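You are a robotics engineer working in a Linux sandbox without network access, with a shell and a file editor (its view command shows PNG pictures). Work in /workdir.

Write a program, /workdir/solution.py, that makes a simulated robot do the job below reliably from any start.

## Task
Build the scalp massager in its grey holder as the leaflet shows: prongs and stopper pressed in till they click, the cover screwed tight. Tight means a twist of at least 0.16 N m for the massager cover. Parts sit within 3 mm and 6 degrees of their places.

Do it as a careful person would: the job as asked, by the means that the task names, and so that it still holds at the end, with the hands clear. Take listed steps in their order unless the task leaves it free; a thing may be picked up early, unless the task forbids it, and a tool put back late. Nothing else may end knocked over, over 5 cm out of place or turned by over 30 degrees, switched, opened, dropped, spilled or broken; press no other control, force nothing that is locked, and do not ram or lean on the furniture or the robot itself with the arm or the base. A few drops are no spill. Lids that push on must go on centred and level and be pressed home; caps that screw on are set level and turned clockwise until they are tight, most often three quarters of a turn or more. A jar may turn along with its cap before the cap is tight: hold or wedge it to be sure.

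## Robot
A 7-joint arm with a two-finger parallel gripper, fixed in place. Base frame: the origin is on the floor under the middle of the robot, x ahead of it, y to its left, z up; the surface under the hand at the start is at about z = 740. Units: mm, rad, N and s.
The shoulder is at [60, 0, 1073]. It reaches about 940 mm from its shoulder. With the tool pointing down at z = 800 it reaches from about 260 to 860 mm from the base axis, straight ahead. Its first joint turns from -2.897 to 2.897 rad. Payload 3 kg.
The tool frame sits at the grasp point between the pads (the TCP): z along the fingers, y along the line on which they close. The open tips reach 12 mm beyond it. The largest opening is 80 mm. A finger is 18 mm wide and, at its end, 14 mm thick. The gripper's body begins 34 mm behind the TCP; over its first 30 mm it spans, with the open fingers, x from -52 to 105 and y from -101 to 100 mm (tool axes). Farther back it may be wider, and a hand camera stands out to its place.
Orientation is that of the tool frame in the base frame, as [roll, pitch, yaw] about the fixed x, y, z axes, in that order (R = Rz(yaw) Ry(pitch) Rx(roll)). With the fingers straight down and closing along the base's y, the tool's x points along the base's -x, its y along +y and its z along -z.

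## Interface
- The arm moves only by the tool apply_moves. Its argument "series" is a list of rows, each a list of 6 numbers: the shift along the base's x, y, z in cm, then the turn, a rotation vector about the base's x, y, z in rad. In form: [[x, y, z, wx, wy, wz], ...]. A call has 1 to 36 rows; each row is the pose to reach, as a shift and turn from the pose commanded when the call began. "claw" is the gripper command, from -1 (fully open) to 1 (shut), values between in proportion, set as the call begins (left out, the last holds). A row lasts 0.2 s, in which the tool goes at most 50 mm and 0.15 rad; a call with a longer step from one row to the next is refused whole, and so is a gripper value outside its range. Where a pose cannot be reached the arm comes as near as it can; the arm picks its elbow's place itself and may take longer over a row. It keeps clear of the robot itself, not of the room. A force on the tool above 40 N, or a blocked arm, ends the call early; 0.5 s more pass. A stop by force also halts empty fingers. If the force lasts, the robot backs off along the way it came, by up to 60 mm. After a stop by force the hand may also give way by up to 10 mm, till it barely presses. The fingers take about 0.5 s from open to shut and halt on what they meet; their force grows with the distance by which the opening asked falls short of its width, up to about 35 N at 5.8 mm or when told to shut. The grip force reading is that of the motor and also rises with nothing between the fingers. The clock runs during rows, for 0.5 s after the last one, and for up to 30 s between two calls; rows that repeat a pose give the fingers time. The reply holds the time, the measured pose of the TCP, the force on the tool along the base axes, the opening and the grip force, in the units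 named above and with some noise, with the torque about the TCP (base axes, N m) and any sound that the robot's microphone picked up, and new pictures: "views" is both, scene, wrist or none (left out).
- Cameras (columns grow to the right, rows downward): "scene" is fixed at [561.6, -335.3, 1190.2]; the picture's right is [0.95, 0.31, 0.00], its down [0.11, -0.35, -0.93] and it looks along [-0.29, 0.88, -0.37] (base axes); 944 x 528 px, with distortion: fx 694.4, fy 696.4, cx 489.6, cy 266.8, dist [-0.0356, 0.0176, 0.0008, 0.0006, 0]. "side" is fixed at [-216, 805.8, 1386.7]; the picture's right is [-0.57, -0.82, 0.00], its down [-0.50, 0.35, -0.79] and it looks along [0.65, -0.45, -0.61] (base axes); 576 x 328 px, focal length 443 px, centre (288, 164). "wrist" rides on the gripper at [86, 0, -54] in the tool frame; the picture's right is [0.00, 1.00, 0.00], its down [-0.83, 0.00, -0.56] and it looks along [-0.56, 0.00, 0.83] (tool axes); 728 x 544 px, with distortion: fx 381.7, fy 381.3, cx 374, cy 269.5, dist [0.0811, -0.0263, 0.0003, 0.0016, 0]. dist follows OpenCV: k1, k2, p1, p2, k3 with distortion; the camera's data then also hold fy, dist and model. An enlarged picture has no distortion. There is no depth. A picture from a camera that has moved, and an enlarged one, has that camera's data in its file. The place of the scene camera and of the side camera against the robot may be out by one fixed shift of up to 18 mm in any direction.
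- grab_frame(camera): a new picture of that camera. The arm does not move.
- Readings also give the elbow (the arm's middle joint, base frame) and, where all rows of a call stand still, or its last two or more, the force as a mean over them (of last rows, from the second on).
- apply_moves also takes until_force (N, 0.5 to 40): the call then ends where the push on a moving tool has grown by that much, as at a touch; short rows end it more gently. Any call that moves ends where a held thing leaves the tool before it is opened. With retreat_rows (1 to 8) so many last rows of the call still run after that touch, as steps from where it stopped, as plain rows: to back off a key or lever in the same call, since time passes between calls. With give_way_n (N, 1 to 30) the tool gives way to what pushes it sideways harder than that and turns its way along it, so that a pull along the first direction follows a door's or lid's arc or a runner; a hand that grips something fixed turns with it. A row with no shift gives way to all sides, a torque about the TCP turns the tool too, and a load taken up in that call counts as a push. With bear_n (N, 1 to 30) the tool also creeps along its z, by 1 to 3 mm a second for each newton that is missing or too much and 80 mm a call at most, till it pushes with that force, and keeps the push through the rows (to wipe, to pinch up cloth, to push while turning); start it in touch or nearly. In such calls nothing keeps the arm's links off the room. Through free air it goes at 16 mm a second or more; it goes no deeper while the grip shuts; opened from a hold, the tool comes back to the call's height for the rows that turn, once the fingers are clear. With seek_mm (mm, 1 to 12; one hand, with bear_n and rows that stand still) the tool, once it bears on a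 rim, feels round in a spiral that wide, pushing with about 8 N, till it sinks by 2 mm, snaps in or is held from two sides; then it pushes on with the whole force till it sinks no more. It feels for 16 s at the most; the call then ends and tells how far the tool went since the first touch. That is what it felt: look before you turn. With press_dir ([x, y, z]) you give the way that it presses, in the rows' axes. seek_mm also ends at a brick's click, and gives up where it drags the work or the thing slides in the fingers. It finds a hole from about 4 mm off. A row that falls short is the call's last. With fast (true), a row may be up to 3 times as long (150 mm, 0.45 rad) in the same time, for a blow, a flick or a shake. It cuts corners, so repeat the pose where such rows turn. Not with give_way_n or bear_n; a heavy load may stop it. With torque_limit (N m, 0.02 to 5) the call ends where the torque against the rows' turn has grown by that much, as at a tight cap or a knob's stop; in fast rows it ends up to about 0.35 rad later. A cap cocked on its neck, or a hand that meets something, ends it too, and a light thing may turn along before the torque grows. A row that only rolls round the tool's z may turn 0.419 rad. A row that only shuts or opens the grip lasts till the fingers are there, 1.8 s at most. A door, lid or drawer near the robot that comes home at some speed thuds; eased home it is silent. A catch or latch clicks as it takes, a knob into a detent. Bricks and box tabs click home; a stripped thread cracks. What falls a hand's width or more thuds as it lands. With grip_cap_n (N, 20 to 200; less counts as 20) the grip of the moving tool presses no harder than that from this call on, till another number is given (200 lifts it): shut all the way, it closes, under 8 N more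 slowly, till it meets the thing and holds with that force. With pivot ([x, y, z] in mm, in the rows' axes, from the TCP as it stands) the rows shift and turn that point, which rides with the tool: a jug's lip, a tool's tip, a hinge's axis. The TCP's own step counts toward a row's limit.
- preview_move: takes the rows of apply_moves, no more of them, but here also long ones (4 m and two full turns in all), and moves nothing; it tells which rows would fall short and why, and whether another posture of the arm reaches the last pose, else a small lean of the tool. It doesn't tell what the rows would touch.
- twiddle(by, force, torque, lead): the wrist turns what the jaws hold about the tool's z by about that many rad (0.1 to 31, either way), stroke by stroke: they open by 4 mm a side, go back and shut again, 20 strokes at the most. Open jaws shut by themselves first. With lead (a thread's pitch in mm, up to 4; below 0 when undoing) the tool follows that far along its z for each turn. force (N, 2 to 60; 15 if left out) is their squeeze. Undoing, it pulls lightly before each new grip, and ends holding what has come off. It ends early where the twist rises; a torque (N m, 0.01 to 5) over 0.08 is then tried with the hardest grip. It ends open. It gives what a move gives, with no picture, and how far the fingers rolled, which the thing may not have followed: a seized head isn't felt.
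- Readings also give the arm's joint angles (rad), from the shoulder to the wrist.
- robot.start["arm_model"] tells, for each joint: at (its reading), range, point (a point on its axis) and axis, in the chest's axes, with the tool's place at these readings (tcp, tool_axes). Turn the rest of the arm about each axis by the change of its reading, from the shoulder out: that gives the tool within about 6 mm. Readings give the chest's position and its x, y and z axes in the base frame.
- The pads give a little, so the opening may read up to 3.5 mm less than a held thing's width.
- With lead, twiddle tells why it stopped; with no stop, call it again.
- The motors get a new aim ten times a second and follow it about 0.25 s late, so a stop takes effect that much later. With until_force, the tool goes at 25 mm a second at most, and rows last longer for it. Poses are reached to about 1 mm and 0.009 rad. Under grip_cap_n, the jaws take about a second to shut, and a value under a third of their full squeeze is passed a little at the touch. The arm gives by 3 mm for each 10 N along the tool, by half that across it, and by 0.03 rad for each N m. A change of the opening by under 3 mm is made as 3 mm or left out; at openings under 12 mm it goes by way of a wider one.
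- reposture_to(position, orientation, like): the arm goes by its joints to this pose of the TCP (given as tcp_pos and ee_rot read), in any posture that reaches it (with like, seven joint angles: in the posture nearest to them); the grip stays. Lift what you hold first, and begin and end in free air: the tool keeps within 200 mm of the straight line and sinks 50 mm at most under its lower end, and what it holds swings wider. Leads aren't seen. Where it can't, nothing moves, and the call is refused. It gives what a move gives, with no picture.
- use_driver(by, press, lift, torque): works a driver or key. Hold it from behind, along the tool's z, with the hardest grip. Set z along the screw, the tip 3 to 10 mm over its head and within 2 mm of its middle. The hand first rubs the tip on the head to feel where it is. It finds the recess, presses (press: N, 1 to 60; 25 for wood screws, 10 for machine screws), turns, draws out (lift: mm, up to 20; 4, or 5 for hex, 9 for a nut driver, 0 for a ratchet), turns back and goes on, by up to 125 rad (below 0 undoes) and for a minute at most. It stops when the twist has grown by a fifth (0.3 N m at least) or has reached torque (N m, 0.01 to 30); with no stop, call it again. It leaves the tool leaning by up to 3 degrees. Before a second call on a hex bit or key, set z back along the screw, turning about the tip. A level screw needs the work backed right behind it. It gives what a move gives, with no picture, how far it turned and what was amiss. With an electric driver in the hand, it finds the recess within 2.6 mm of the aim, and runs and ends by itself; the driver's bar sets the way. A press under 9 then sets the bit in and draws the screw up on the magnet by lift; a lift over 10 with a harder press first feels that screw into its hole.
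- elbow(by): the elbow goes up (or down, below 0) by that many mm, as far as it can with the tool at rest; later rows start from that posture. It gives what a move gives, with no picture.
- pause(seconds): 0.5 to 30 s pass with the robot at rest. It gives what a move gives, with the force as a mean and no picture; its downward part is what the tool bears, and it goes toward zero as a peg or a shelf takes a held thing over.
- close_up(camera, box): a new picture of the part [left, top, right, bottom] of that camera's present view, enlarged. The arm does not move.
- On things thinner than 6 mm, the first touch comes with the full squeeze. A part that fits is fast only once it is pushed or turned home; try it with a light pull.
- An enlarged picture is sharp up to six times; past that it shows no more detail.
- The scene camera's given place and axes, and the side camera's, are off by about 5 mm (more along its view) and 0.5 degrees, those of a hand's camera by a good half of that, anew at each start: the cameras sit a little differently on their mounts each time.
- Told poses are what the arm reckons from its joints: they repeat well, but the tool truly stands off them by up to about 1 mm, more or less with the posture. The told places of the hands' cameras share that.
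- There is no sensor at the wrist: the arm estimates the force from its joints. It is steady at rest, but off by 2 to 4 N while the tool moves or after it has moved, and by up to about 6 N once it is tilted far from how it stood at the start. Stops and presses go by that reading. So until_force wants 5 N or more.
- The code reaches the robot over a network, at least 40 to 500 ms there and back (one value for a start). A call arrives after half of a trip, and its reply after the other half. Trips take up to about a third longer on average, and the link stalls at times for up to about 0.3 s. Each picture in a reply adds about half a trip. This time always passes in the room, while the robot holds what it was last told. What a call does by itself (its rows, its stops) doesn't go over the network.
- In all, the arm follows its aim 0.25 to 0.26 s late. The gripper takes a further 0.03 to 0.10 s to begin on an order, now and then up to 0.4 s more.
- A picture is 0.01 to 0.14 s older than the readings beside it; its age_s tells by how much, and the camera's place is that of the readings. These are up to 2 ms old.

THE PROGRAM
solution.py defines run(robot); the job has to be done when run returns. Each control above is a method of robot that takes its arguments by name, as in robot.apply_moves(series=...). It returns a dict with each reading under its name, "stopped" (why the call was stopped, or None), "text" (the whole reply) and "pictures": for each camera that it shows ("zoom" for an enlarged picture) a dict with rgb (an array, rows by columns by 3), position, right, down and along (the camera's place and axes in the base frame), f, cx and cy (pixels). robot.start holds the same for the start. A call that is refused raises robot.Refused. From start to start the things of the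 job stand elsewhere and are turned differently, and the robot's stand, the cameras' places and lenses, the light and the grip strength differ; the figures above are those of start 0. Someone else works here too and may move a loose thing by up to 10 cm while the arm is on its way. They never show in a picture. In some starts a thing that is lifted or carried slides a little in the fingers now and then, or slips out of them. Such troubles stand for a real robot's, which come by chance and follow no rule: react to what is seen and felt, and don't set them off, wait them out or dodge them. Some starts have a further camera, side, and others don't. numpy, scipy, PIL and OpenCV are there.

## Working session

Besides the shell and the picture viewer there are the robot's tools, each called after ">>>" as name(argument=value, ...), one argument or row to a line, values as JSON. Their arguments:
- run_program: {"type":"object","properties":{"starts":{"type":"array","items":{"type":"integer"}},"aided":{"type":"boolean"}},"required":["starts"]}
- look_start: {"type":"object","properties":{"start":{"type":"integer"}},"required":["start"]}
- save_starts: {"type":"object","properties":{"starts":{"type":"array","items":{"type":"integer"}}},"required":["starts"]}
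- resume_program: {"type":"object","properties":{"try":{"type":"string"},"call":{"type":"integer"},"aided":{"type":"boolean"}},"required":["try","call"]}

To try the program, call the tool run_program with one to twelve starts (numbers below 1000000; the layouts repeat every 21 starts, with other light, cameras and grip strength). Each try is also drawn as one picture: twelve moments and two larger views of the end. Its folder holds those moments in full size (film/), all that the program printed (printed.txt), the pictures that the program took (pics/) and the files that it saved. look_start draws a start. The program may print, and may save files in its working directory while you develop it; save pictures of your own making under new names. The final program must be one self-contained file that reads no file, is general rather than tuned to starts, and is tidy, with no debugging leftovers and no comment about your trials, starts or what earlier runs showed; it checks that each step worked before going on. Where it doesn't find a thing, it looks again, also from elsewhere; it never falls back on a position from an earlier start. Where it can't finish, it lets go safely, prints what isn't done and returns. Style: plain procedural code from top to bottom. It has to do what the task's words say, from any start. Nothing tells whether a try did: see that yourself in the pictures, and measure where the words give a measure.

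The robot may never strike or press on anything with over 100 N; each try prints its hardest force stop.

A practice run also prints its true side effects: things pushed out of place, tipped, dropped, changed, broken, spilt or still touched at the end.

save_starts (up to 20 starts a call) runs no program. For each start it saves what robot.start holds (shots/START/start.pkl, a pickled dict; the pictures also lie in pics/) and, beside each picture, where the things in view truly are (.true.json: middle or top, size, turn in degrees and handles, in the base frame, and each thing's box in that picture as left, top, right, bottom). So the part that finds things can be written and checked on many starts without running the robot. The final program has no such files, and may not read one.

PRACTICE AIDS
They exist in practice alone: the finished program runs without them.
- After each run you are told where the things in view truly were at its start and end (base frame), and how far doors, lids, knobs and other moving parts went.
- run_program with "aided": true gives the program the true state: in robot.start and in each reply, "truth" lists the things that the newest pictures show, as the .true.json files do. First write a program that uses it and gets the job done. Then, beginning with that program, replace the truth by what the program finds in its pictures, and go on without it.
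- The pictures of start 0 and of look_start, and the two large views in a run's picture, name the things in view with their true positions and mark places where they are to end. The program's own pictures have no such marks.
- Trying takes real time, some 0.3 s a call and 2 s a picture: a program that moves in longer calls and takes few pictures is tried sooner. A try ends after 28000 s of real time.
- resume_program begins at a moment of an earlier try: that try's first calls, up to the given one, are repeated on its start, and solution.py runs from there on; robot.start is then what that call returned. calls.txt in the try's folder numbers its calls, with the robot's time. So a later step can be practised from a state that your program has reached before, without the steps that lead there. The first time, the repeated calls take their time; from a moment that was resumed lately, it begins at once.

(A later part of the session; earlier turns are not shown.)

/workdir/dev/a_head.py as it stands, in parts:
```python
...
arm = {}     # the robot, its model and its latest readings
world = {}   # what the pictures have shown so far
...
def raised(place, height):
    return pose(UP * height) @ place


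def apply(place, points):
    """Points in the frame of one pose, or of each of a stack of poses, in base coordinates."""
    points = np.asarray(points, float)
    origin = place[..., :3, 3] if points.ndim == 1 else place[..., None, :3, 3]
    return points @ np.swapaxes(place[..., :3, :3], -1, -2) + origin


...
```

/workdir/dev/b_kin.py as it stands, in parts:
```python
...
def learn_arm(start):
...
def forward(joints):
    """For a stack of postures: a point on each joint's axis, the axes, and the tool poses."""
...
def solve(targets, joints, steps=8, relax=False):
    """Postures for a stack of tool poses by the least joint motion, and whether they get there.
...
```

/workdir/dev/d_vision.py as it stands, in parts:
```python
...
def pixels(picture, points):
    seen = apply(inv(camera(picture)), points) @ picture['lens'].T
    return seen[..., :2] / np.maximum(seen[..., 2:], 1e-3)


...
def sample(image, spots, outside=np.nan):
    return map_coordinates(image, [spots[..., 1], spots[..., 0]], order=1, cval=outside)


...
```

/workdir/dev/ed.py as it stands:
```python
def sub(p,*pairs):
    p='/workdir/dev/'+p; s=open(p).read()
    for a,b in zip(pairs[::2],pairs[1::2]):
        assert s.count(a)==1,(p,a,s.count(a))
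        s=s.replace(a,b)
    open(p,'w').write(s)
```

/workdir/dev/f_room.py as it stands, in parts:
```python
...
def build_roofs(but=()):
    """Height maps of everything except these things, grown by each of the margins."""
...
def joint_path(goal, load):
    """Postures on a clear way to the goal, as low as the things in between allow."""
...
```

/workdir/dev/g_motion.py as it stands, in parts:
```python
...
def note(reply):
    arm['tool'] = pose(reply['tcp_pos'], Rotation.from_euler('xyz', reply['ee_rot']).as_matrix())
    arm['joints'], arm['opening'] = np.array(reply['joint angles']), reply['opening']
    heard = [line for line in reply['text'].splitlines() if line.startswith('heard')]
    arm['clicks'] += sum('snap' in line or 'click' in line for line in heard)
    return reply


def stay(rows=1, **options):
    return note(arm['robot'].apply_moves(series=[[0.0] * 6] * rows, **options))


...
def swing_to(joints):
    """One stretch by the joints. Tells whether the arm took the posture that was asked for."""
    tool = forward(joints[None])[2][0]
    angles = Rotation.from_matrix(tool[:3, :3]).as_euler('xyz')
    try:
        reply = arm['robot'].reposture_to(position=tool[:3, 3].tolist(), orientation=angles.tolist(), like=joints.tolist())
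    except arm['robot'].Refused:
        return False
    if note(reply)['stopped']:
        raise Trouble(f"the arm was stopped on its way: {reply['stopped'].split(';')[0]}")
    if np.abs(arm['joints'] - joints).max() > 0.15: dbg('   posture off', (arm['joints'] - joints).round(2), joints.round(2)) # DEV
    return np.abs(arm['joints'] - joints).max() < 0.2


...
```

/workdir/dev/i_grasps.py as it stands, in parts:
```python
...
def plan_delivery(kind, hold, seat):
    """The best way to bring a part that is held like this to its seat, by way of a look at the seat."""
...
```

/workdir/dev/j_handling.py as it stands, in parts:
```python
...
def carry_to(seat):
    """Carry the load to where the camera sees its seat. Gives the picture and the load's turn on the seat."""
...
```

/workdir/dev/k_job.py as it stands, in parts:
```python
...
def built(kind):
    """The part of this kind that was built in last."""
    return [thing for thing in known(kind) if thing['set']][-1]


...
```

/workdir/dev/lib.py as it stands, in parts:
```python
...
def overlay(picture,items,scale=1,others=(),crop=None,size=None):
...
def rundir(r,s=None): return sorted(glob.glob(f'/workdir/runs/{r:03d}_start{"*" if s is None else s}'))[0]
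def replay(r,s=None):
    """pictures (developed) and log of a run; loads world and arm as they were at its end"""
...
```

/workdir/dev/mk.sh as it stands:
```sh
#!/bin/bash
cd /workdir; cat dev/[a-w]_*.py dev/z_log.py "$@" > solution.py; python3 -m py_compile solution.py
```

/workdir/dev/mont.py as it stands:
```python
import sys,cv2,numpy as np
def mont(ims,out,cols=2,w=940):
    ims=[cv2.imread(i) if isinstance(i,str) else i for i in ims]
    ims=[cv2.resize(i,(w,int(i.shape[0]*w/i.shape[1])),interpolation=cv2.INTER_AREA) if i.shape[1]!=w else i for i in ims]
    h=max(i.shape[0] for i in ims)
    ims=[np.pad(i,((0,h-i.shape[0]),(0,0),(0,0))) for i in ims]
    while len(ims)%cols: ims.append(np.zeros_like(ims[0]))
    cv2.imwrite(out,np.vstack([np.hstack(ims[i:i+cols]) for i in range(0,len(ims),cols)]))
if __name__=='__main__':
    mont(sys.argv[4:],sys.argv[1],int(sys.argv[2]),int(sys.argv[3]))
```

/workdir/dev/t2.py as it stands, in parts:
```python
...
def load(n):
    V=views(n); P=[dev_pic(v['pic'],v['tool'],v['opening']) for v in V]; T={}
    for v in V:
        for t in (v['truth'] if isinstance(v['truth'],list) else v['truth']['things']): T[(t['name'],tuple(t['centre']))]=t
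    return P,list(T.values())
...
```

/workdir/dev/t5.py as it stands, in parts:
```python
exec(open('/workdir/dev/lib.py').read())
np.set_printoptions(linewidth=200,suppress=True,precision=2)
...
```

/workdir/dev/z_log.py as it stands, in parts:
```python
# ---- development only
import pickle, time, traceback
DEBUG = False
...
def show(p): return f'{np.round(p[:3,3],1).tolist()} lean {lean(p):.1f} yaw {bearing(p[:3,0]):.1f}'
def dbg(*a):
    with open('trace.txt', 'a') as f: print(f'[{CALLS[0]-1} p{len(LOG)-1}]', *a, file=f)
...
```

```bash
cd /workdir; grep -n -A60 'fetch tank' runs/021_start7/trace.txt | cut -c1-170 | head -90; echo; tail -22 runs/021_start2/trace.txt | cut -c1-170; echo; tail -32 runs/021_start8/trace.txt | cut -c1-170; grep -n -i refus runs/021_start2/calls.txt | head -3; tail -5 runs/021_start2/calls.txt
```

```text
96:[420 p56] fetch tank [252.9, 584.7, 740.2] lean 0.0 yaw 1.5 0 5 43
97-[423 p57]   hover tank [252.9, 584.7, 740.2] lean 0.0 yaw 1.5 -> [252.1, 584.6, 740.0] lean 0.0 yaw -1.5 0.67
98-[432 p57]   grip 21.8 left -0.1 off [-0.2 -0.   0.1]
99-[433 p58]   held [252.1, 584.6, 740.0] lean 0.0 yaw -1.5 -> [250.4, 585.4, 740.1] lean 0.0 yaw -1.5 0.54
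100-[437 p59]   in hand [330.8, 538.2, 831.2] lean 0.2 yaw -14.1 -> [330.1, 538.6, 831.3] lean 5.0 yaw -14.0 0.52
101-[437 p59]   refit heads [378.6, 509.8, 784.2] lean 0.0 yaw -179.1 -> [379.2, 510.4, 784.0] lean 0.0 yaw -179.3 1.0
102-[444 p59]   lowered tank [0. 0. 0.] left 18.5
103-[449 p59]   lowered tank [1.6 0.  0. ] left 18.6
104-[454 p59]   lowered tank [0.8 1.4 0. ] left 9.3
105-[460 p59]   lowered tank [-0.8  1.4  0. ] left 6.9
106-[464 p59]   lowered tank [-1.6  0.   0. ] left 7.8
107-[467 p59]   lowered tank [-0.8 -1.4  0. ] left 17.9
108-[470 p59]   lowered tank [ 0.8 -1.4  0. ] left 18.4
109-[471 p59] TROUBLE place_tank the tank does not go into its place
110-[479 p59]   parked [246.9, 510.4, 740.0] lean 0.0 yaw 0.0 left 2.1
111:[483 p60] fetch tank [247.2, 511.1, 740.0] lean 0.0 yaw 0.0 0 5 43
112-[486 p61]   hover tank [247.2, 511.1, 740.0] lean 0.0 yaw 0.0 -> [246.9, 510.1, 740.1] lean 0.0 yaw -0.1 0.63
113-[495 p61]   grip 21.8 left -0.4 off [-0.8  0.6  0.3]
114-[496 p62]   held [246.9, 510.1, 740.1] lean 0.0 yaw -0.1 -> [246.5, 509.1, 740.2] lean 0.0 yaw -0.8 0.38
115-[500 p63]   in hand [325.0, 523.4, 831.0] lean 0.2 yaw 15.6 -> [322.3, 524.8, 832.9] lean 4.7 yaw 15.7 0.47
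116-[500 p63]   refit heads [379.2, 510.4, 784.0] lean 0.0 yaw -179.3 -> [380.0, 510.3, 784.0] lean 0.0 yaw -179.3 0.99
117-[506 p63]   lowered tank [0. 0. 0.] left 20.2
118-[511 p63]   lowered tank [1.6 0.  0. ] left 20.0
119-[516 p63]   lowered tank [0.8 1.4 0. ] left 18.5
120-[520 p63]   lowered tank [-0.8  1.4  0. ] left 3.6
121-[525 p63]   lowered tank [-1.6  0.   0. ] left 10.1
122-[531 p63]   lowered tank [-0.8 -1.4  0. ] left 8.4
123-[536 p63]   lowered tank [ 0.8 -1.4  0. ] left 19.6
124-[537 p63] TROUBLE place_tank the tank does not go into its place
125-[545 p63]   parked [246.9, 510.4, 740.0] lean 0.0 yaw 30.0 left 3.6
126:[549 p64] fetch tank [247.1, 511.3, 740.0] lean 0.0 yaw 30.0 0 5 43
127-[552 p65]   hover tank [247.1, 511.3, 740.0] lean 0.0 yaw 30.0 -> [244.3, 508.9, 739.9] lean 0.0 yaw 35.1 0.68
128-[561 p65]   grip 21.8 left -0.1 off [-0.2  0.4 -0. ]
129-[562 p66]   held [244.3, 508.9, 739.9] lean 0.0 yaw 35.1 -> [244.7, 509.0, 739.9] lean 0.0 yaw 34.6 0.52
130-[566 p67]   in hand [325.1, 509.1, 831.1] lean 0.1 yaw 30.7 -> [322.1, 508.8, 831.9] lean 3.7 yaw 30.7 0.53
131-[566 p67]   refit heads [380.0, 510.3, 784.0] lean 0.0 yaw -179.3 -> [380.2, 509.4, 783.9] lean 0.0 yaw -179.6 1.0
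132-[572 p67]   lowered tank [0. 0. 0.] left 17.6
133-[577 p67]   lowered tank [1.6 0.  0. ] left 17.7
134-[582 p67]   lowered tank [0.8 1.4 0. ] left 16.8
135-[588 p67]   lowered tank [-0.8  1.4  0. ] left 3.8
136-[594 p67]   lowered tank [-1.6  0.   0. ] left 1.6
137-[599 p68]   refit tank [378.3, 510.2, 790.5] lean 0.3 yaw 30.4 -> [378.7, 509.8, 788.6] lean 1.3 yaw 30.4 0.75
138-[601 p69] fetch cover [537.2, 582.3, 739.6] lean 0.0 yaw 1.6 0 5 65
139-[605 p70]   hover cover [537.2, 582.3, 739.6] lean 0.0 yaw 1.6 -> [537.1, 581.9, 740.2] lean 0.0 yaw 0.1 0.79
140-[614 p70]   grip 42.5 left 0.8 off [ 0.5  0.5 -0.7]
141-[615 p71]   held [537.1, 581.9, 740.2] lean 0.0 yaw 0.1 -> [536.5, 580.9, 740.3] lean 0.0 yaw -2.1 0.58
142-[619 p72]   in hand [379.0, 564.7, 867.0] lean 0.1 yaw -44.4 -> [379.0, 564.9, 867.2] lean 1.3 yaw -44.4 0.58
143-[619 p72]   refit tank [378.7, 509.8, 788.6] lean 0.0 yaw 30.4 -> [379.9, 509.8, 788.6] lean 0.0 yaw 30.4 0.91
144-[627 p72]   lowered cover [0. 0. 0.] left 0.6
145-[632 p73]   refit cover [380.6, 509.6, 795.9] lean 0.0 yaw -44.5 -> [380.4, 510.2, 795.0] lean 0.2 yaw -44.5 0.89
146-[638 p73]   twiddle None [380.4 510.  857.2] -0.541
147-[639 p73]   twiddle the twist at the wrist rose to the torque asked for [380.2 510.2 855.3] -0.417
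148-[642 p74]   refit cover [380.4, 510.2, 795.0] lean 0.0 yaw -44.5 -> [379.4, 510.1, 788.8] lean 0.0 yaw -44.5 0.89
149-[644 p75] fetch stopper [524.4, 365.2, 779.2] lean 0.0 yaw 0.3 0 2 43
150-[647 p76]   hover stopper [524.4, 365.2, 779.2] lean 0.0 yaw 0.3 -> [524.6, 365.1, 779.9] lean 0.0 yaw 0.8 0.86
151-[655 p76]   grip 19.2 left -0.4 off [-0.2  0.6  0.3]
152-[656 p77]   held [524.6, 365.1, 779.9] lean 0.0 yaw 0.8 -> [523.8, 364.7, 780.0] lean 0.0 yaw 0.6 0.39
153-[661 p78]   in hand [340.5, 548.4, 885.2] lean 0.2 yaw 30.3 -> [342.0, 546.9, 888.3] lean 6.6 yaw 30.4 0.47
154-[661 p78]   refit tank [379.9, 509.8, 788.6] lean 0.0 yaw 30.4 -> [379.9, 509.4, 788.2] lean 0.0 yaw 30.4 0.32
155-[668 p78]   lowered stopper [0. 0. 0.] left 5.2
156-[674 p78]   lowered stopper [1.2 0.  0. ] left 4.9
157-[678 p78]   lowered stopper [0.6 1.  0. ] left 5.0
158-[684 p78]   lowered stopper [-0.6  1.   0. ] left 4.9
159-[688 p78]   lowered stopper [-1.2  0.   0. ] left 4.8
160-[694 p78]   lowered stopper [-0.6 -1.   0. ] left 4.8
161-[700 p78]   lowered stopper [ 0.6 -1.   0. ] left 4.7
162-[701 p78] TROUBLE place_stopper the stopper does not go into its place
163-[707 p78]   parked [246.9, 510.4, 748.0] lean 0.0 yaw 30.0 left 3.8
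164-[711 p79] fetch stopper [247.7, 510.9, 748.0] lean 0.0 yaw 30.0 0 5 43
165-[714 p80]   hover stopper [247.7, 510.9, 748.0] lean 0.0 yaw 30.0 -> [246.9, 511.3, 748.1] lean 0.0 yaw 28.6 0.96
166-[723 p80]   grip 19.6 left -0.7 off [0.5 0.1 0.6]
167-[724 p81]   held [246.9, 511.3, 748.1] lean 0.0 yaw 28.6 -> [246.3, 510.9, 748.2] lean 0.0 yaw 28.5 0.58
168-[728 p82]   in hand [351.9, 556.6, 885.3] lean 0.3 yaw 15.5 -> [352.1, 556.3, 883.2] lean 6.6 yaw 15.6 0.33
169-[728 p82]   refit tank [379.9, 509.8, 788.6] lean 0.0 yaw 30.4 -> [380.5, 508.9, 788.0] lean 0.0 yaw 30.4 0.31
170-[736 p82]   lowered stopper [0. 0. 0.] left -0.7
171-[741 p83]   refit stopper [380.2, 510.9, 860.9] lean 0.3 yaw 15.3 -> [379.6, 511.2, 862.6] lean 0.6 yaw 15.2 1.0
172-[743 p83]   pressed 16 left 0.0
173-[747 p83]    SOUND ['heard: snap']
174-[747 p83]   pressed 24 left -1.4

[26 p9] mount [0.51, -4.25, -4.64, -0.12, 0.03, 0.04] [-0.0, -0.0, -0.1, 0.0, 0.0, 0.1]
[26 p9] notch [0.21 0.63 0.24 0.81]
[30 p11] fetch plate [31.5, 569.0, 739.7] lean 0.0 yaw 2.0 (0, 0) 5 28
[34 p12]   hover plate [31.5, 569.0, 739.7] lean 0.0 yaw 2.0 -> [34.1, 572.6, 739.1] lean 0.0 yaw 2.9 0.08
[34 p12] TROUBLE place_plate the plate is no longer where it was
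[38 p13] fetch plate [85.8, 564.6, 739.8] lean 0.0 yaw 3.3 (0, 0) 5 28
[42 p14]   hover plate [85.8, 564.6, 739.8] lean 0.0 yaw 3.3 -> [85.9, 564.0, 739.9] lean 0.0 yaw 3.1 0.97
[47 p14]   grip 11.6 left -0.0 off [ 0.   0.2 -0.1]
[48 p15]   held [85.9, 564.0, 739.9] lean 0.0 yaw 3.1 -> [85.9, 564.0, 740.0] lean 0.0 yaw 3.5 0.95
[52 p16]   in hand [175.5, 660.2, 829.7] lean 0.0 yaw -0.1 -> [175.7, 659.9, 829.6] lean 0.2 yaw -0.1 0.9
[60 p16]   lowered plate [0. 0. 0.] left -0.1
[65 p17]   refit plate [230.1, 659.8, 784.0] lean 0.1 yaw -0.1 -> [230.7, 659.7, 784.0] lean 0.1 yaw -0.2 0.97
[67 p18] fetch prong [99.6, 449.2, 747.0] lean 83.1 yaw -52.1 (1, 38) 3 25
[72 p19]   hover prong [99.6, 449.2, 747.0] lean 83.1 yaw -52.1 -> [99.2, 449.7, 747.0] lean 83.1 yaw -52.5 0.94
[81 p19]   grip 13.0 left -0.3 off [-0.2 -0.7  0.2]
[82 p20]   held [99.2, 449.7, 747.0] lean 83.1 yaw -52.5 -> [98.3, 449.0, 747.0] lean 83.1 yaw -53.0 0.8
[86 p20] TROUBLE place_prong the arm does not take the posture that is needed
[88 p20] TROUBLE place_prong the arm does not take the posture that is needed
[90 p20] TROUBLE place_prong the arm does not take the posture that is needed
[92 p20] TROUBLE place_prong the arm does not take the posture that is needed
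[93 p20] TROUBLE place_prong the arm does not take the posture that is needed
[94 p20] TROUBLE place_prong the arm does not take the posture that is needed

[9 p2] mount [1.28, -1.68, -1.97, 0.15, 0.12, 0.04] [0.0, 0.0, 0.0]
[18 p6]      try leaflet [367.7 809.  740.1] 0.45 0.1
[27 p9] mount [2.11, -2.4, -2.41, 0.02, 0.02, -0.03] [-0.1, 0.1, 0.1, 0.1, -0.1, -0.1]
[27 p9] notch [0.21 0.5  0.24 0.89]
[29 p10] move aside prong [372.8, 586.4, 747.0] lean 83.1 yaw -29.6 28 1 62
[33 p11]   hover prong [372.8, 586.4, 747.0] lean 83.1 yaw -29.6 -> [372.3, 586.1, 747.0] lean 83.1 yaw -29.7 0.96
[33 p11] TROUBLE clear_holder the way to the prong is not as planned
[37 p12] move aside prong [372.3, 586.1, 747.0] lean 83.1 yaw -29.7 28 1 57
[40 p13]   hover prong [372.3, 586.1, 747.0] lean 83.1 yaw -29.7 -> [372.3, 585.9, 747.0] lean 83.1 yaw -29.6 0.94
[49 p13]   grip 18.1 left -0.0 off [-0.3  0.2 -2.4]
[50 p13] TROUBLE clear_holder the prong is not between the fingers
[56 p15] fetch plate [133.1, 536.1, 740.2] lean 0.0 yaw 4.3 (0, 0) 5 28
[60 p16]   hover plate [133.1, 536.1, 740.2] lean 0.0 yaw 4.3 -> [133.2, 536.8, 739.7] lean 0.0 yaw 4.5 0.91
[65 p16]   grip 11.5 left -0.2 off [-0.4 -0.1 -0. ]
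[66 p17]   held [133.2, 536.8, 739.7] lean 0.0 yaw 4.5 -> [133.2, 537.1, 739.7] lean 0.0 yaw 4.7 0.86
[71 p18]   in hand [436.2, 509.4, 829.8] lean 0.1 yaw 0.1 -> [436.4, 509.5, 829.6] lean 0.2 yaw 0.2 0.79
[77 p18]   lowered plate [0. 0. 0.] left -0.6
[82 p19]   refit plate [381.5, 510.2, 783.1] lean 0.3 yaw 0.2 -> [381.2, 510.2, 783.5] lean 0.2 yaw -0.0 0.96
[84 p20] fetch prong [297.7, 323.3, 747.0] lean 83.1 yaw -120.9 (1, 38) 5 25
[89 p21]   hover prong [297.7, 323.3, 747.0] lean 83.1 yaw -120.9 -> [298.5, 324.6, 747.0] lean 83.1 yaw -121.1 0.94
[98 p21]   grip 13.0 left -0.3 off [0.1 0.1 0.4]
[99 p22]   held [298.5, 324.6, 747.0] lean 83.1 yaw -121.1 -> [298.7, 324.5, 747.0] lean 83.1 yaw -120.4 0.88
[102 p22] TROUBLE place_prong the arm does not take the posture that is needed
[104 p22] TROUBLE place_prong the arm does not take the posture that is needed
[106 p22] TROUBLE place_prong the arm does not take the posture that is needed
[107 p22] TROUBLE place_prong the arm does not take the posture that is needed
[108 p22] TROUBLE place_prong the arm does not take the posture that is needed
[109 p22] TROUBLE place_prong the arm does not take the posture that is needed
91 162.1 s apply_moves
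92 163.0 s apply_moves
93 165.1 s apply_moves
94 167.2 s apply_moves
95 169.4 s apply_moves
```

```bash
cd /workdir; cat > /tmp/a.py <<'E'
exec(open('/workdir/dev/lib.py').read())
P=replay(21,7)
ims=[]
for i in (57,59,72,78):
    p=P[i]; l=p['log']
    items=[(t['kind'],t['place']) for t in l['things'] if t['kind'] in('tank',)]
    if l['load']: items.append((l['load']['kind'],l['tool']@l['load']['hold']))
    ims.append(overlay(p,items))
cv2.imwrite('/tmp/o.png',np.vstack([np.hstack(ims[:2]),np.hstack(ims[2:4])]))
E
python3 /tmp/a.py
```

```text
(no output)
```

View /tmp/o.png

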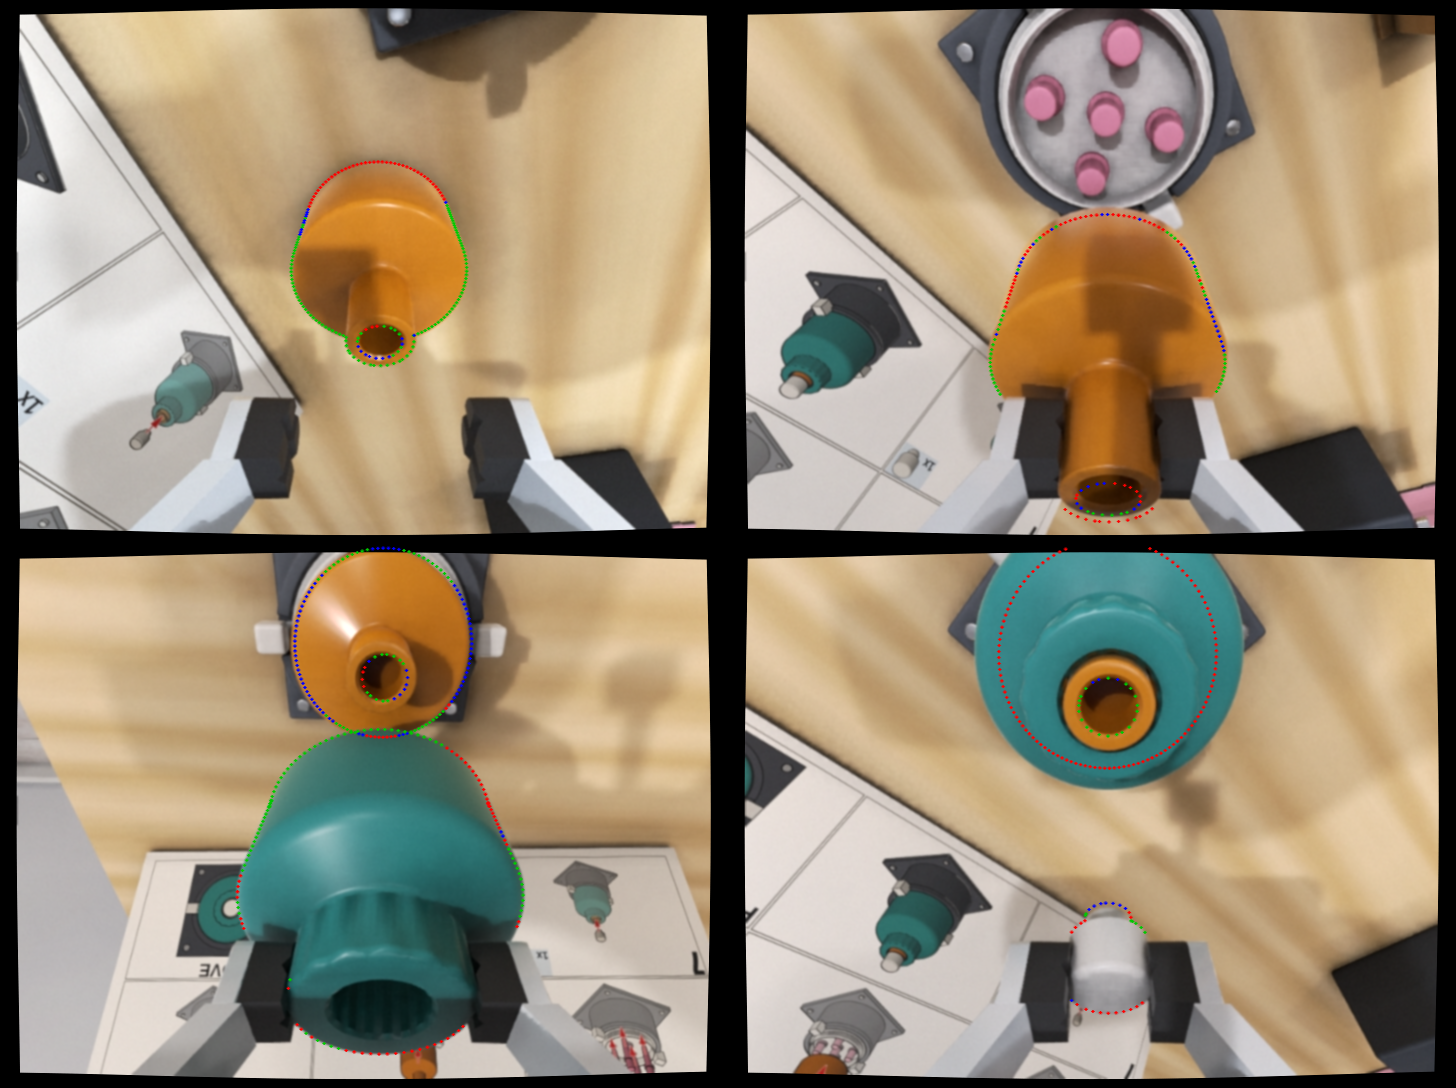

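```bash
cd /workdir; cat > /tmp/a.py <<'E'
exec(open('/workdir/dev/lib.py').read())
np.set_printoptions(linewidth=220,suppress=True,precision=0)
P=replay(21,7)
for i,x,ys in ((57,380,range(150,204,4)),(59,380,range(198,250,4)),(58,380,range(198,250,4)),(72,380,range(176,220,4))):
    print(i); print(P[i]['rgb'][list(ys),x].T)
p=P[56]; b=[t for t in p['log']['things'] if t['kind']=='block'][0]
for q in ((17,0,40),(17,21,20),(17,-21,20)): print([sample(p['rgb'][...,c],pixels(p,apply(b['place'],[q]))) for c in range(3)])
ims=[]
for i in (58,59,77,78):
    p=P[i]; ims.append(np.clip(p['rgb'][150:544,200:560,::-1],0,255).astype(np.uint8))
cv2.imwrite('/tmp/o.png',np.hstack(ims))
E
python3 /tmp/a.py
```

```text
57
[[178. 166. 147. 159. 174. 178. 180. 183. 185. 187. 192. 192. 206. 224.]
 [151. 140. 124. 125. 128. 127. 123. 121. 118. 117. 119. 118. 127. 154.]
 [117. 107.  94.  89.  83.  76.  66.  59.  51.  45.  41.  37.  35.  67.]]
59
[[114. 129. 170. 188. 191. 193. 191. 187. 180. 171. 157. 153. 148.]
 [111. 124. 149. 132. 131. 130. 125. 118. 111. 103.  92.  90.  86.]
 [113. 128. 142.  96.  90.  83.  73.  63.  54.  50.  44.  43.  39.]]
58
[[170. 160. 157. 167. 165. 164. 162. 162. 166. 164. 152. 142. 140.]
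 [144. 134. 126. 123. 116. 111. 107. 105. 106. 103.  93.  85.  83.]
 [111. 101.  91.  79.  69.  61.  55.  49.  46.  43.  37.  33.  32.]]
72
[[154. 155. 123.  54.  53.  52.  51.  52.  51.  50.  50.]
 [ 89.  90.  91.  90.  93.  93.  95. 101. 102. 103. 103.]
 [ 19.  20.  47.  80.  84.  85.  87.  92.  94.  94.  95.]]
[array([207.], dtype=float32), array([171.], dtype=float32), array([121.], dtype=float32)]
[array([111.], dtype=float32), array([77.], dtype=float32), array([44.], dtype=float32)]
[array([232.], dtype=float32), array([198.], dtype=float32), array([156.], dtype=float32)]
```

View /tmp/o.png

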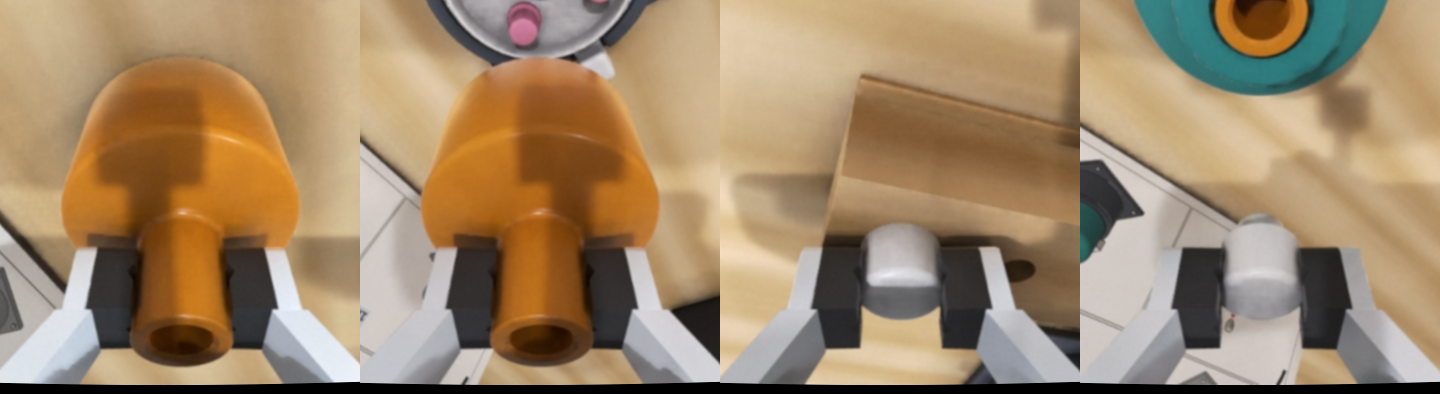

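```bash
cd /workdir; python3 - <<'E'
exec(open('/workdir/dev/ed.py').read())
sub('g_motion.py',"""    except arm['robot'].Refused:
""","""    except arm['robot'].Refused:
        dbg('   REFUSED', sys.exc_info()[1], show(arm['tool']), '->', show(tool), arm['joints'].round(2), joints.round(2))  # DEV
""")
sub('z_log.py',"import pickle, time","import sys, pickle, time")
E
cat > /tmp/r.py <<'E'
def run(robot):
    st=pickle.load(open('/workdir/runs/021_start8/state.pkl','rb')); arm.update(st['arm']); world.update(st['world']); arm['robot']=robot
    note(robot.start); dbg(robot.start['text'])
    try: carry_to(raised(built('plate')['place'],28))
    except Trouble as t: print(t)
E
dev/mk.sh /tmp/r.py; sed -n 108,122p runs/021_start8/calls.txt
```

```text
108 183.1 s apply_moves
109 185.0 s apply_moves
110 187.3 s apply_moves
```

>>> resume_program(
  try="021_start8",
  call=104,
)

```text
start 8: the program ran to its end; ended at 180 s after 3 calls; force stops 0; side effects: ap prong is still touched; picture: runs/022_start8/film.png
truly, at the start (base frame, mm): prong plate middle [133.0, 537.0, 747.0], turned 4.0 degrees; oil tank middle [265.0, 594.0, 776.0], turned -103.0 degrees; roller prong middle [461.0, 606.0, 746.0], turned 90.0 degrees; roller prong middle [120.0, 385.0, 746.0], turned -49.0 degrees; roller prong middle [301.0, 330.0, 746.0], turned -6.0 degrees; roller prong middle [372.0, 614.0, 746.0], turned 122.0 degrees; roller prong middle [366.0, 590.0, 746.0], turned 62.0 degrees; massager cover middle [535.0, 455.0, 774.0], turned -71.0 degrees; filler stopper middle [547.0, 355.0, 783.0], turned -176.0 degrees; prong block middle [462.0, 350.0, 760.0], turned 4.0 degrees; address label middle [-25.0, 463.0, 815.0], turned 0.0 degrees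; balm tin middle [-45.0, 355.0, 750.0], turned 0.0 degrees; label feeder middle [-25.0, 506.0, 777.0], turned 0.0 degrees
truly, at the end (base frame, mm): prong plate middle [381.0, 510.0, 791.0], turned 0.0 degrees; oil tank middle [265.0, 594.0, 776.0], turned -103.0 degrees; roller prong middle [461.0, 606.0, 746.0], turned 90.0 degrees; roller prong middle [120.0, 385.0, 746.0], turned -49.0 degrees; roller prong middle [353.0, 503.0, 862.0], turned -180.0 degrees; roller prong middle [372.0, 614.0, 746.0], turned 122.0 degrees; roller prong middle [347.0, 585.0, 746.0], turned 95.0 degrees; massager cover middle [535.0, 455.0, 774.0], turned -71.0 degrees; filler stopper middle [547.0, 355.0, 783.0], turned -176.0 degrees; prong block middle [462.0, 350.0, 760.0], turned 4.0 degrees; massager leaflet middle [350.0, 787.0, 873.0], turned 9.0 degrees; address label middle [-25.0, 463.0, 815.0], turned 0.0 degrees; label feeder middle [-25.0, 506.0, 777.0], turned 0.0 degrees; balm tin middle [-45.0, 355.0, 750.0], turned 0.0 degrees
truly, parts that move: pink mailer right inner wall turns from 90 (shut) to 0 (open) degrees: 0 at the start, 0 to 0 on the way, 0 at the end; pink mailer right wall top turns from 90 (shut) to 0 (open) degrees: 0 at the start, 0 to 0 on the way, 0 at the end
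```

```bash
cd /workdir; cat runs/022_start8/trace.txt | cut -c1-600; cat > /tmp/a.py <<'E'
exec(open('/workdir/dev/lib.py').read())
np.set_printoptions(linewidth=220,suppress=True,precision=2)
for s in (8,2):
    P=replay(21,s); l=P[-1]['log']; arm['joints']=l['joints']; arm['tool']=l['tool']
    j,_=solve(raised(l['tool'],45),l['joints'][None],20); arm['joints']=j[0]; arm['tool']=raised(l['tool'],45)
    build_roofs(); pl=plan_delivery('prong',arm['load']['hold'],raised(built('plate')['place'],28)); path=joint_path(pl['joints'],arm['load']); print(path); print([show(t) for t in forward(path)[2]]); print(arm['low'],arm['high'])
E
python3 /tmp/a.py
```

```text
[0 p-1] time_s: 175.7
tcp_pos: [370.8, 415.8, 907.7]
ee_rot: [2.807, 0.506, 2.658]
ft_force: [0.2, -0.5, 0.0]
ft_torque: [0.05, -0.02, 0.05]
opening: 13.0
gripper_force: 34.3
joint angles: [2.395, 0.632, -1.248, 2.546, 0.478, 0.11, 1.227]
elbow: [-39.0, 197.9, 1312.9]
joints allow a turn about the tool's z of: [0.0, -6.109]
chest position: [-0.1, -0.1, 1073.1]
chest axes: [[1.0, 0.0, 0.0001], [0.0, 1.0, 0.0], [-0.0001, 0.0, 1.0]]
[3 p0]   in hand [352.2, 503.0, 869.8] lean 0.1 yaw 14.7 -> [352.0, 503.5, 868.3] lean 0.1 yaw 14.7 0.85
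[[ 2.19  0.49 -1.04  2.68  2.68  0.52  0.81]
 [ 2.19  0.49 -1.04  2.68  2.68  0.52  0.81]
 [ 2.33  0.88 -1.07  2.4   0.38 -0.04  0.93]
 [ 2.33  0.88 -1.07  2.4   0.38 -0.04  0.93]]
['[297.5, 322.7, 801.5] lean 142.1 yaw 59.2', '[297.5, 322.7, 801.5] lean 142.1 yaw 59.2', '[343.3, 500.2, 872.8] lean 134.8 yaw -165.4', '[343.3, 500.2, 872.8] lean 134.8 yaw -165.4']
[-2.86 -1.73 -2.86  0.1  -2.86 -0.58 -3.65] [2.86 1.73 2.86 3.04 2.86 3.12 2.08]
[[ 1.42  0.3   0.02  2.52  1.92  0.48  0.5 ]
 [ 1.41 -0.04  0.05  2.65  1.52  0.44  0.98]
 [ 2.41  0.8  -0.93  2.17  0.73 -0.07  0.28]
 [ 2.32  0.85 -0.82  2.15  0.74 -0.14  0.29]]
['[100.2, 447.3, 801.5] lean 142.2 yaw 128.0', '[100.2, 447.3, 910.0] lean 142.2 yaw 128.0', '[203.1, 632.0, 910.0] lean 134.7 yaw -134.1', '[203.1, 632.0, 873.7] lean 134.7 yaw -134.1']
[-2.86 -1.73 -2.86  0.1  -2.86 -0.58 -3.65] [2.86 1.73 2.86 3.04 2.86 3.12 2.08]
```

>>> resume_program(
  try="021_start8",
  call=100,
)

```text
start 8: the program ran to its end; ended at 174 s after 4 calls; force stops 0; side effects: ap prong is still touched; picture: runs/023_start8/film.png
truly, at the start (base frame, mm): prong plate middle [133.0, 537.0, 747.0], turned 4.0 degrees; oil tank middle [265.0, 594.0, 776.0], turned -103.0 degrees; roller prong middle [461.0, 606.0, 746.0], turned 90.0 degrees; roller prong middle [120.0, 385.0, 746.0], turned -49.0 degrees; roller prong middle [301.0, 330.0, 746.0], turned -6.0 degrees; roller prong middle [372.0, 614.0, 746.0], turned 122.0 degrees; roller prong middle [366.0, 590.0, 746.0], turned 62.0 degrees; massager cover middle [535.0, 455.0, 774.0], turned -71.0 degrees; filler stopper middle [547.0, 355.0, 783.0], turned -176.0 degrees; prong block middle [462.0, 350.0, 760.0], turned 4.0 degrees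; address label middle [-25.0, 463.0, 815.0], turned 0.0 degrees; balm tin middle [-45.0, 355.0, 750.0], turned 0.0 degrees; label feeder middle [-25.0, 506.0, 777.0], turned 0.0 degrees
truly, at the end (base frame, mm): prong plate middle [381.0, 510.0, 791.0], turned 0.0 degrees; oil tank middle [265.0, 594.0, 776.0], turned -103.0 degrees; roller prong middle [461.0, 606.0, 746.0], turned 90.0 degrees; roller prong middle [120.0, 385.0, 746.0], turned -49.0 degrees; roller prong middle [380.0, 418.0, 849.0], turned 152.0 degrees; roller prong middle [372.0, 614.0, 746.0], turned 122.0 degrees; roller prong middle [347.0, 585.0, 746.0], turned 95.0 degrees; massager cover middle [535.0, 455.0, 774.0], turned -71.0 degrees; filler stopper middle [547.0, 355.0, 783.0], turned -176.0 degrees; prong block middle [462.0, 350.0, 760.0], turned 4.0 degrees; massager leaflet middle [350.0, 787.0, 873.0], turned 9.0 degrees; address label middle [-25.0, 463.0, 815.0], turned 0.0 degrees; label feeder middle [-25.0, 506.0, 777.0], turned 0.0 degrees; balm tin middle [-45.0, 355.0, 750.0], turned 0.0 degrees
truly, parts that move: pink mailer right inner wall turns from 90 (shut) to 0 (open) degrees: 0 at the start, 0 to 0 on the way, 0 at the end; pink mailer right wall top turns from 90 (shut) to 0 (open) degrees: 0 at the start, 0 to 0 on the way, 0 at the end
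the arm does not take the posture that is needed
```

```bash
cd /workdir; grep REFUSED runs/023_start8/trace.txt | cut -c1-700; sed -n 99,110p runs/021_start8/calls.txt
```

```text
[1 p-1]    REFUSED it found no way there; nothing moved [356.2, 347.6, 833.2] lean 157.1 yaw 122.2 -> [343.3, 500.2, 872.8] lean 134.8 yaw -165.4 [ 2.21  0.64 -1.    2.54  1.51  0.18  0.87] [ 2.33  0.88 -1.07  2.4   0.38 -0.04  0.93]
[2 p-1]    REFUSED it found no way there; nothing moved [372.0, 416.5, 862.1] lean 145.5 yaw 152.4 -> [343.3, 500.2, 872.8] lean 134.8 yaw -165.4 [ 2.26  0.76 -1.03  2.47  0.94  0.06  0.9 ] [ 2.33  0.88 -1.07  2.4   0.38 -0.04  0.93]
99 166.0 s apply_moves
100 168.1 s apply_moves
101 171.2 s reposture_to
102 173.1 s reposture_to
103 174.3 s apply_moves
104 176.0 s apply_moves
105 178.0 s apply_moves
106 179.2 s apply_moves
107 181.1 s apply_moves
108 183.1 s apply_moves
109 185.0 s apply_moves
110 187.3 s apply_moves
```

```bash
cd /workdir; cat > /tmp/r.py <<'E'
def run(robot):
    arm.update(robot=robot, clicks=0, mount=np.eye(4), gain=1.0, load=None); world['things']=[]
    learn_arm(robot.start); note(robot.start)
    def go(j):
        ok=swing_to(np.array(j,float)); r=stay()
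        dbg(ok,np.round(j,2),arm['joints'].round(2),[l[-22:] for l in r['text'].splitlines() if 'allow' in l]); return ok
    def prev(sign):
        z=arm['tool'][:3,2]
        r=robot.preview_move(series=[[0,0,0,*(sign*z*0.1*k)] for k in range(1,36)])
        dbg('   prev',sign,r['text'][:330].replace('\n',' | '))
    go([0.747,-0.3,0,1.9,0,1.0,0.0])
    for q6 in (0.6,0.3,0.1,-0.1,-0.3,-0.5):
        if go([0.747,-0.3,0,1.6,0,q6,0.0]): prev(1); prev(-1)
    go([0.747,-0.3,0,1.6,0,0.6,-0.5]); go([0.747,-0.3,0,1.6,0,0.9,-1.8]); go([0.747,-0.3,0,1.6,0,0.9,-3.1])
    for q6 in (0.3,0.0,-0.3):
        if go([0.747,-0.3,0,1.6,0,q6,-3.14]): prev(1)
E
dev/mk.sh /tmp/r.py; cat > /tmp/a.py <<'E'
exec(open('/workdir/dev/lib.py').read())
np.set_printoptions(linewidth=220,suppress=True,precision=2)
st=pickle.load(open(rundir(21,7)+'/state.pkl','rb'))
for l in st['log']:
    if l['joints'][5]<0.45: print(l['by'][-1],l['joints'])
E
python3 /tmp/a.py
```

```text
line_up [ 1.41  0.38 -0.06  2.38  0.06  0.39  1.  ]
take [ 1.4   0.5  -0.04  2.35  0.07  0.29  0.99]
view_from_above [ 1.04 -0.09 -0.03  2.49  0.    0.15 -3.14]
line_up [ 0.31  0.55  0.77  2.38 -2.48  0.43 -0.89]
line_up [ 0.07  0.95  1.01  2.32 -2.44  0.38 -1.66]
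take [ 0.12  1.07  0.95  2.27 -2.55  0.45 -1.62]
view_from_above [ 0.76 -0.07  0.29  2.36 -0.74  0.44 -1.95]
view_from_above [ 0.92 -0.06  0.14  2.36 -0.75  0.45 -1.94]
line_up [ 0.53  0.48  0.63  2.39 -2.46  0.41 -0.76]
carry_to [ 1.32  0.41 -0.34  2.09 -2.62  0.12 -3.41]
view_from_above [ 1.09 -0.09 -0.09  2.49 -0.04  0.15 -3.12]
view_from_above [ 0.71 -0.07  0.34  2.36 -0.73  0.43 -1.96]
line_up [-0.15  1.01  1.08  2.46 -2.48  0.43 -1.76]
take [ 1.12  0.46  0.09  2.24 -0.09  0.45 -1.94]
take [ 1.16  0.56  0.05  2.2  -0.07  0.38 -1.07]
```

>>> run_program(
  starts=[0],
  aided=true,
)

```text
start 0: the program ran to its end; ended at 41 s after 41 calls; force stops 0; side effects: none; picture: runs/024_start0/film.png
truly, at the start (base frame, mm): prong plate middle [197.0, 477.0, 747.0], turned -25.0 degrees; oil tank middle [415.0, 595.0, 776.0], turned -129.0 degrees; roller prong middle [481.0, 244.0, 746.0], turned -164.0 degrees; roller prong middle [245.0, 628.0, 746.0], turned -127.0 degrees; roller prong middle [302.0, 525.0, 746.0], turned 178.0 degrees; roller prong middle [434.0, 380.0, 750.0], turned -23.0 degrees; roller prong middle [511.0, 472.0, 746.0], turned -23.0 degrees; massager cover middle [566.0, 388.0, 774.0], turned 173.0 degrees; filler stopper middle [412.0, 258.0, 783.0], turned 132.0 degrees; prong block middle [355.0, 321.0, 760.0], turned -48.0 degrees
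truly, at the end (base frame, mm): prong plate middle [197.0, 477.0, 747.0], turned -25.0 degrees; oil tank middle [415.0, 595.0, 776.0], turned -129.0 degrees; roller prong middle [481.0, 244.0, 746.0], turned -164.0 degrees; roller prong middle [245.0, 628.0, 746.0], turned -127.0 degrees; roller prong middle [302.0, 525.0, 746.0], turned 178.0 degrees; roller prong middle [434.0, 380.0, 750.0], turned -23.0 degrees; roller prong middle [511.0, 472.0, 746.0], turned -23.0 degrees; massager cover middle [566.0, 388.0, 774.0], turned 173.0 degrees; filler stopper middle [412.0, 258.0, 783.0], turned 132.0 degrees
```

```bash
cd /workdir; cat runs/024_start0/trace.txt | cut -c1-400
```

```text
[2 p-1] True [ 0.75 -0.3   0.    1.9   0.    1.    0.  ] [ 0.74 -0.3   0.01  1.9   0.    1.   -0.  ] ['s z of: [2.094, -3.84]']
[4 p-1] True [ 0.75 -0.3   0.    1.6   0.    0.6   0.  ] [ 0.71 -0.3   0.03  1.6   0.02  0.61 -0.01] [' z of: [2.269, -4.014]']
[4 p-1]    prev 1 would fall short: row 28, 29, 30, 31, 32, 33, 34, 35 (row 28: joint 7 at its end (1 is at the shoulder); short by 2.0 mm and 0.105 rad; another posture of the arm reaches the last pose)
[4 p-1]    prev -1 every row is in reach
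[6 p-1] True [ 0.75 -0.3   0.    1.6   0.    0.3   0.  ] [ 0.71 -0.3   0.03  1.6   0.04  0.3  -0.02] [' z of: [2.618, -4.189]']
[6 p-1]    prev 1 would fall short: row 29, 30, 31, 32, 33, 34, 35 (row 29: joint 7 at its end (1 is at the shoulder); short by 0.0 mm and 0.122 rad; another posture of the arm reaches the last pose)
[6 p-1]    prev -1 every row is in reach
[8 p-1] True [ 0.75 -0.3   0.    1.6   0.    0.1   0.  ] [ 0.71 -0.3   0.03  1.6   0.04  0.1  -0.04] [' z of: [2.793, -4.363]']
[8 p-1]    prev 1 would fall short: row 30, 31, 32, 33, 34, 35 (row 30: joint 7 at its end (1 is at the shoulder); short by 1.0 mm and 0.105 rad; another posture of the arm reaches the last pose)
[8 p-1]    prev -1 every row is in reach
[10 p-1] True [ 0.75 -0.3   0.    1.6   0.   -0.1   0.  ] [ 0.73 -0.3   0.02  1.6   0.06 -0.1  -0.05] [' z of: [2.967, -4.538]']
[10 p-1]    prev 1 would fall short: row 32, 33, 34, 35 (row 32: joint 7 at its end (1 is at the shoulder); short by 0.0 mm and 0.087 rad; another posture of the arm reaches the last pose)
[10 p-1]    prev -1 every row is in reach
[12 p-1] True [ 0.75 -0.3   0.    1.6   0.   -0.3   0.  ] [ 0.78 -0.3  -0.01  1.6   0.05 -0.3  -0.06] ['s z of: [3.84, -5.411]']
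[12 p-1]    prev 1 every row is in reach
[12 p-1]    prev -1 every row is in reach
[14 p-1] True [ 0.75 -0.3   0.    1.6   0.   -0.5   0.  ] [ 0.74 -0.3   0.    1.6  -0.   -0.5   0.  ] [' z of: [3.142, -4.712]']
[14 p-1]    prev 1 would fall short: row 32, 33, 34, 35 (row 32: joint 6, 7 at its end (1 is at the shoulder); short by 2.0 mm and 0.052 rad; another posture of the arm reaches the last pose)
[14 p-1]    prev -1 every row is in reach
[16 p-1] True [ 0.75 -0.3   0.    1.6   0.    0.6  -0.5 ] [ 0.77 -0.3  -0.02  1.6  -0.01  0.6  -0.49] [' z of: [2.793, -3.316]']
[18 p-1] True [ 0.75 -0.3   0.    1.6   0.    0.9  -1.8 ] [ 0.74 -0.3   0.    1.6   0.    0.9  -1.8 ] ['s z of: [4.014, -1.92]']
[20 p-1] True [ 0.75 -0.3   0.    1.6   0.    0.9  -3.1 ] [ 0.77 -0.3  -0.02  1.6  -0.01  0.9  -3.1 ] [' z of: [5.411, -0.524]']
[22 p-1] True [ 0.75 -0.3   0.    1.6   0.    0.3  -3.14] [ 0.78 -0.3  -0.03  1.6  -0.03  0.3  -3.13] ['s z of: [5.76, -1.047]']
[22 p-1]    prev 1 every row is in reach
[24 p-1] True [ 0.75 -0.3   0.    1.6   0.    0.   -3.14] [ 0.77 -0.3  -0.03  1.6  -0.04 -0.   -3.1 ] [' z of: [6.109, -1.222]']
[24 p-1]    prev 1 every row is in reach
[26 p-1] True [ 0.75 -0.3   0.    1.6   0.   -0.3  -3.14] [ 0.71 -0.3   0.01  1.6  -0.07 -0.3  -3.05] [' z of: [6.283, -2.269]']
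[26 p-1]    prev 1 every row is in reach
```

```bash
cd /workdir; ls runs/021_start8/film runs/024_start0/film; python3 - <<'E'
import cv2,numpy as np,glob,pickle
a=cv2.imread('/workdir/start0/pics/000_side.png'); f=sorted(glob.glob('/workdir/runs/021_start8/film/*.png'))
b=cv2.imread(f[-3]); print(b.shape,f)
a=cv2.resize(a,(b.shape[1],int(a.shape[0]*b.shape[1]/a.shape[1])))
cv2.imwrite('/tmp/o.png',np.vstack([a,b]))
st=pickle.load(open('/workdir/shots/8/start.pkl','rb')); print(st['arm_model']); print(st.keys())
E
```

```text
runs/021_start8/film:
00_0s.png
01_14s.png
02_48s.png
03_60s.png
04_72s.png
05_84s.png
06_101s.png
07_113s.png
08_126s.png
09_143s.png
10_171s.png
11_187s.png

runs/024_start0/film:
00_0s.png
01_6s.png
02_6s.png
03_12s.png
04_17s.png
05_17s.png
06_23s.png
07_23s.png
08_31s.png
09_37s.png
10_37s.png
11_41s.png
(400, 640, 3) ['/workdir/runs/021_start8/film/00_0s.png', '/workdir/runs/021_start8/film/01_14s.png', '/workdir/runs/021_start8/film/02_48s.png', '/workdir/runs/021_start8/film/03_60s.png', '/workdir/runs/021_start8/film/04_72s.png', '/workdir/runs/021_start8/film/05_84s.png', '/workdir/runs/021_start8/film/06_101s.png', '/workdir/runs/021_start8/film/07_113s.png', '/workdir/runs/021_start8/film/08_126s.png', '/workdir/runs/021_start8/film/09_143s.png', '/workdir/runs/021_start8/film/10_171s.png', '/workdir/runs/021_start8/film/11_187s.png']
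{'at': [1.03917, -0.40998, 0.0199, 2.61293, 0.00995, 0.93864, 1.05156], 'range': [[-2.86234, 2.86234], [-1.72788, 1.72788], [-2.86234, 2.86234], [0.10472, 3.03687], [-2.86234, 2.86234], [-0.57596, 3.12414], [-3.64774, 2.07694]], 'point': [[60.0, 0.0, 0.0], [60.0, 0.0, 0.0], [-3.8, -108.6, 289.8], [33.1, -42.5, 322.7], [210.2, 269.2, 162.3], [210.2, 269.2, 162.3], [253.9, 345.6, 55.3]], 'axis': [[0.0, 0.0, 1.0], [-0.862, 0.5069, 0.0], [-0.202, -0.3436, 0.9171], [-0.8711, 0.491, -0.008], [0.4002, 0.7004, -0.591], [-0.8683, 0.4961, 0.0001], [-0.0001, -0.0001, -1.0]], 'slides': [False, False, False, False, False, False, False], 'tcp': [253.9, 345.6, -44.7], 'tool_axes': [[-1.0, 0.0, 0.0001], [0.0, 1.0, -0.0001], [-0.0001, -0.0001, -1.0]]}
dict_keys(['stopped', 'text', 'time_s', 'tcp_pos', 'ee_rot', 'ft_force', 'ft_torque', 'opening', 'gripper_force', 'joint angles', 'elbow', 'chest position', 'chest axes', 'pictures', 'arm_model'])
```

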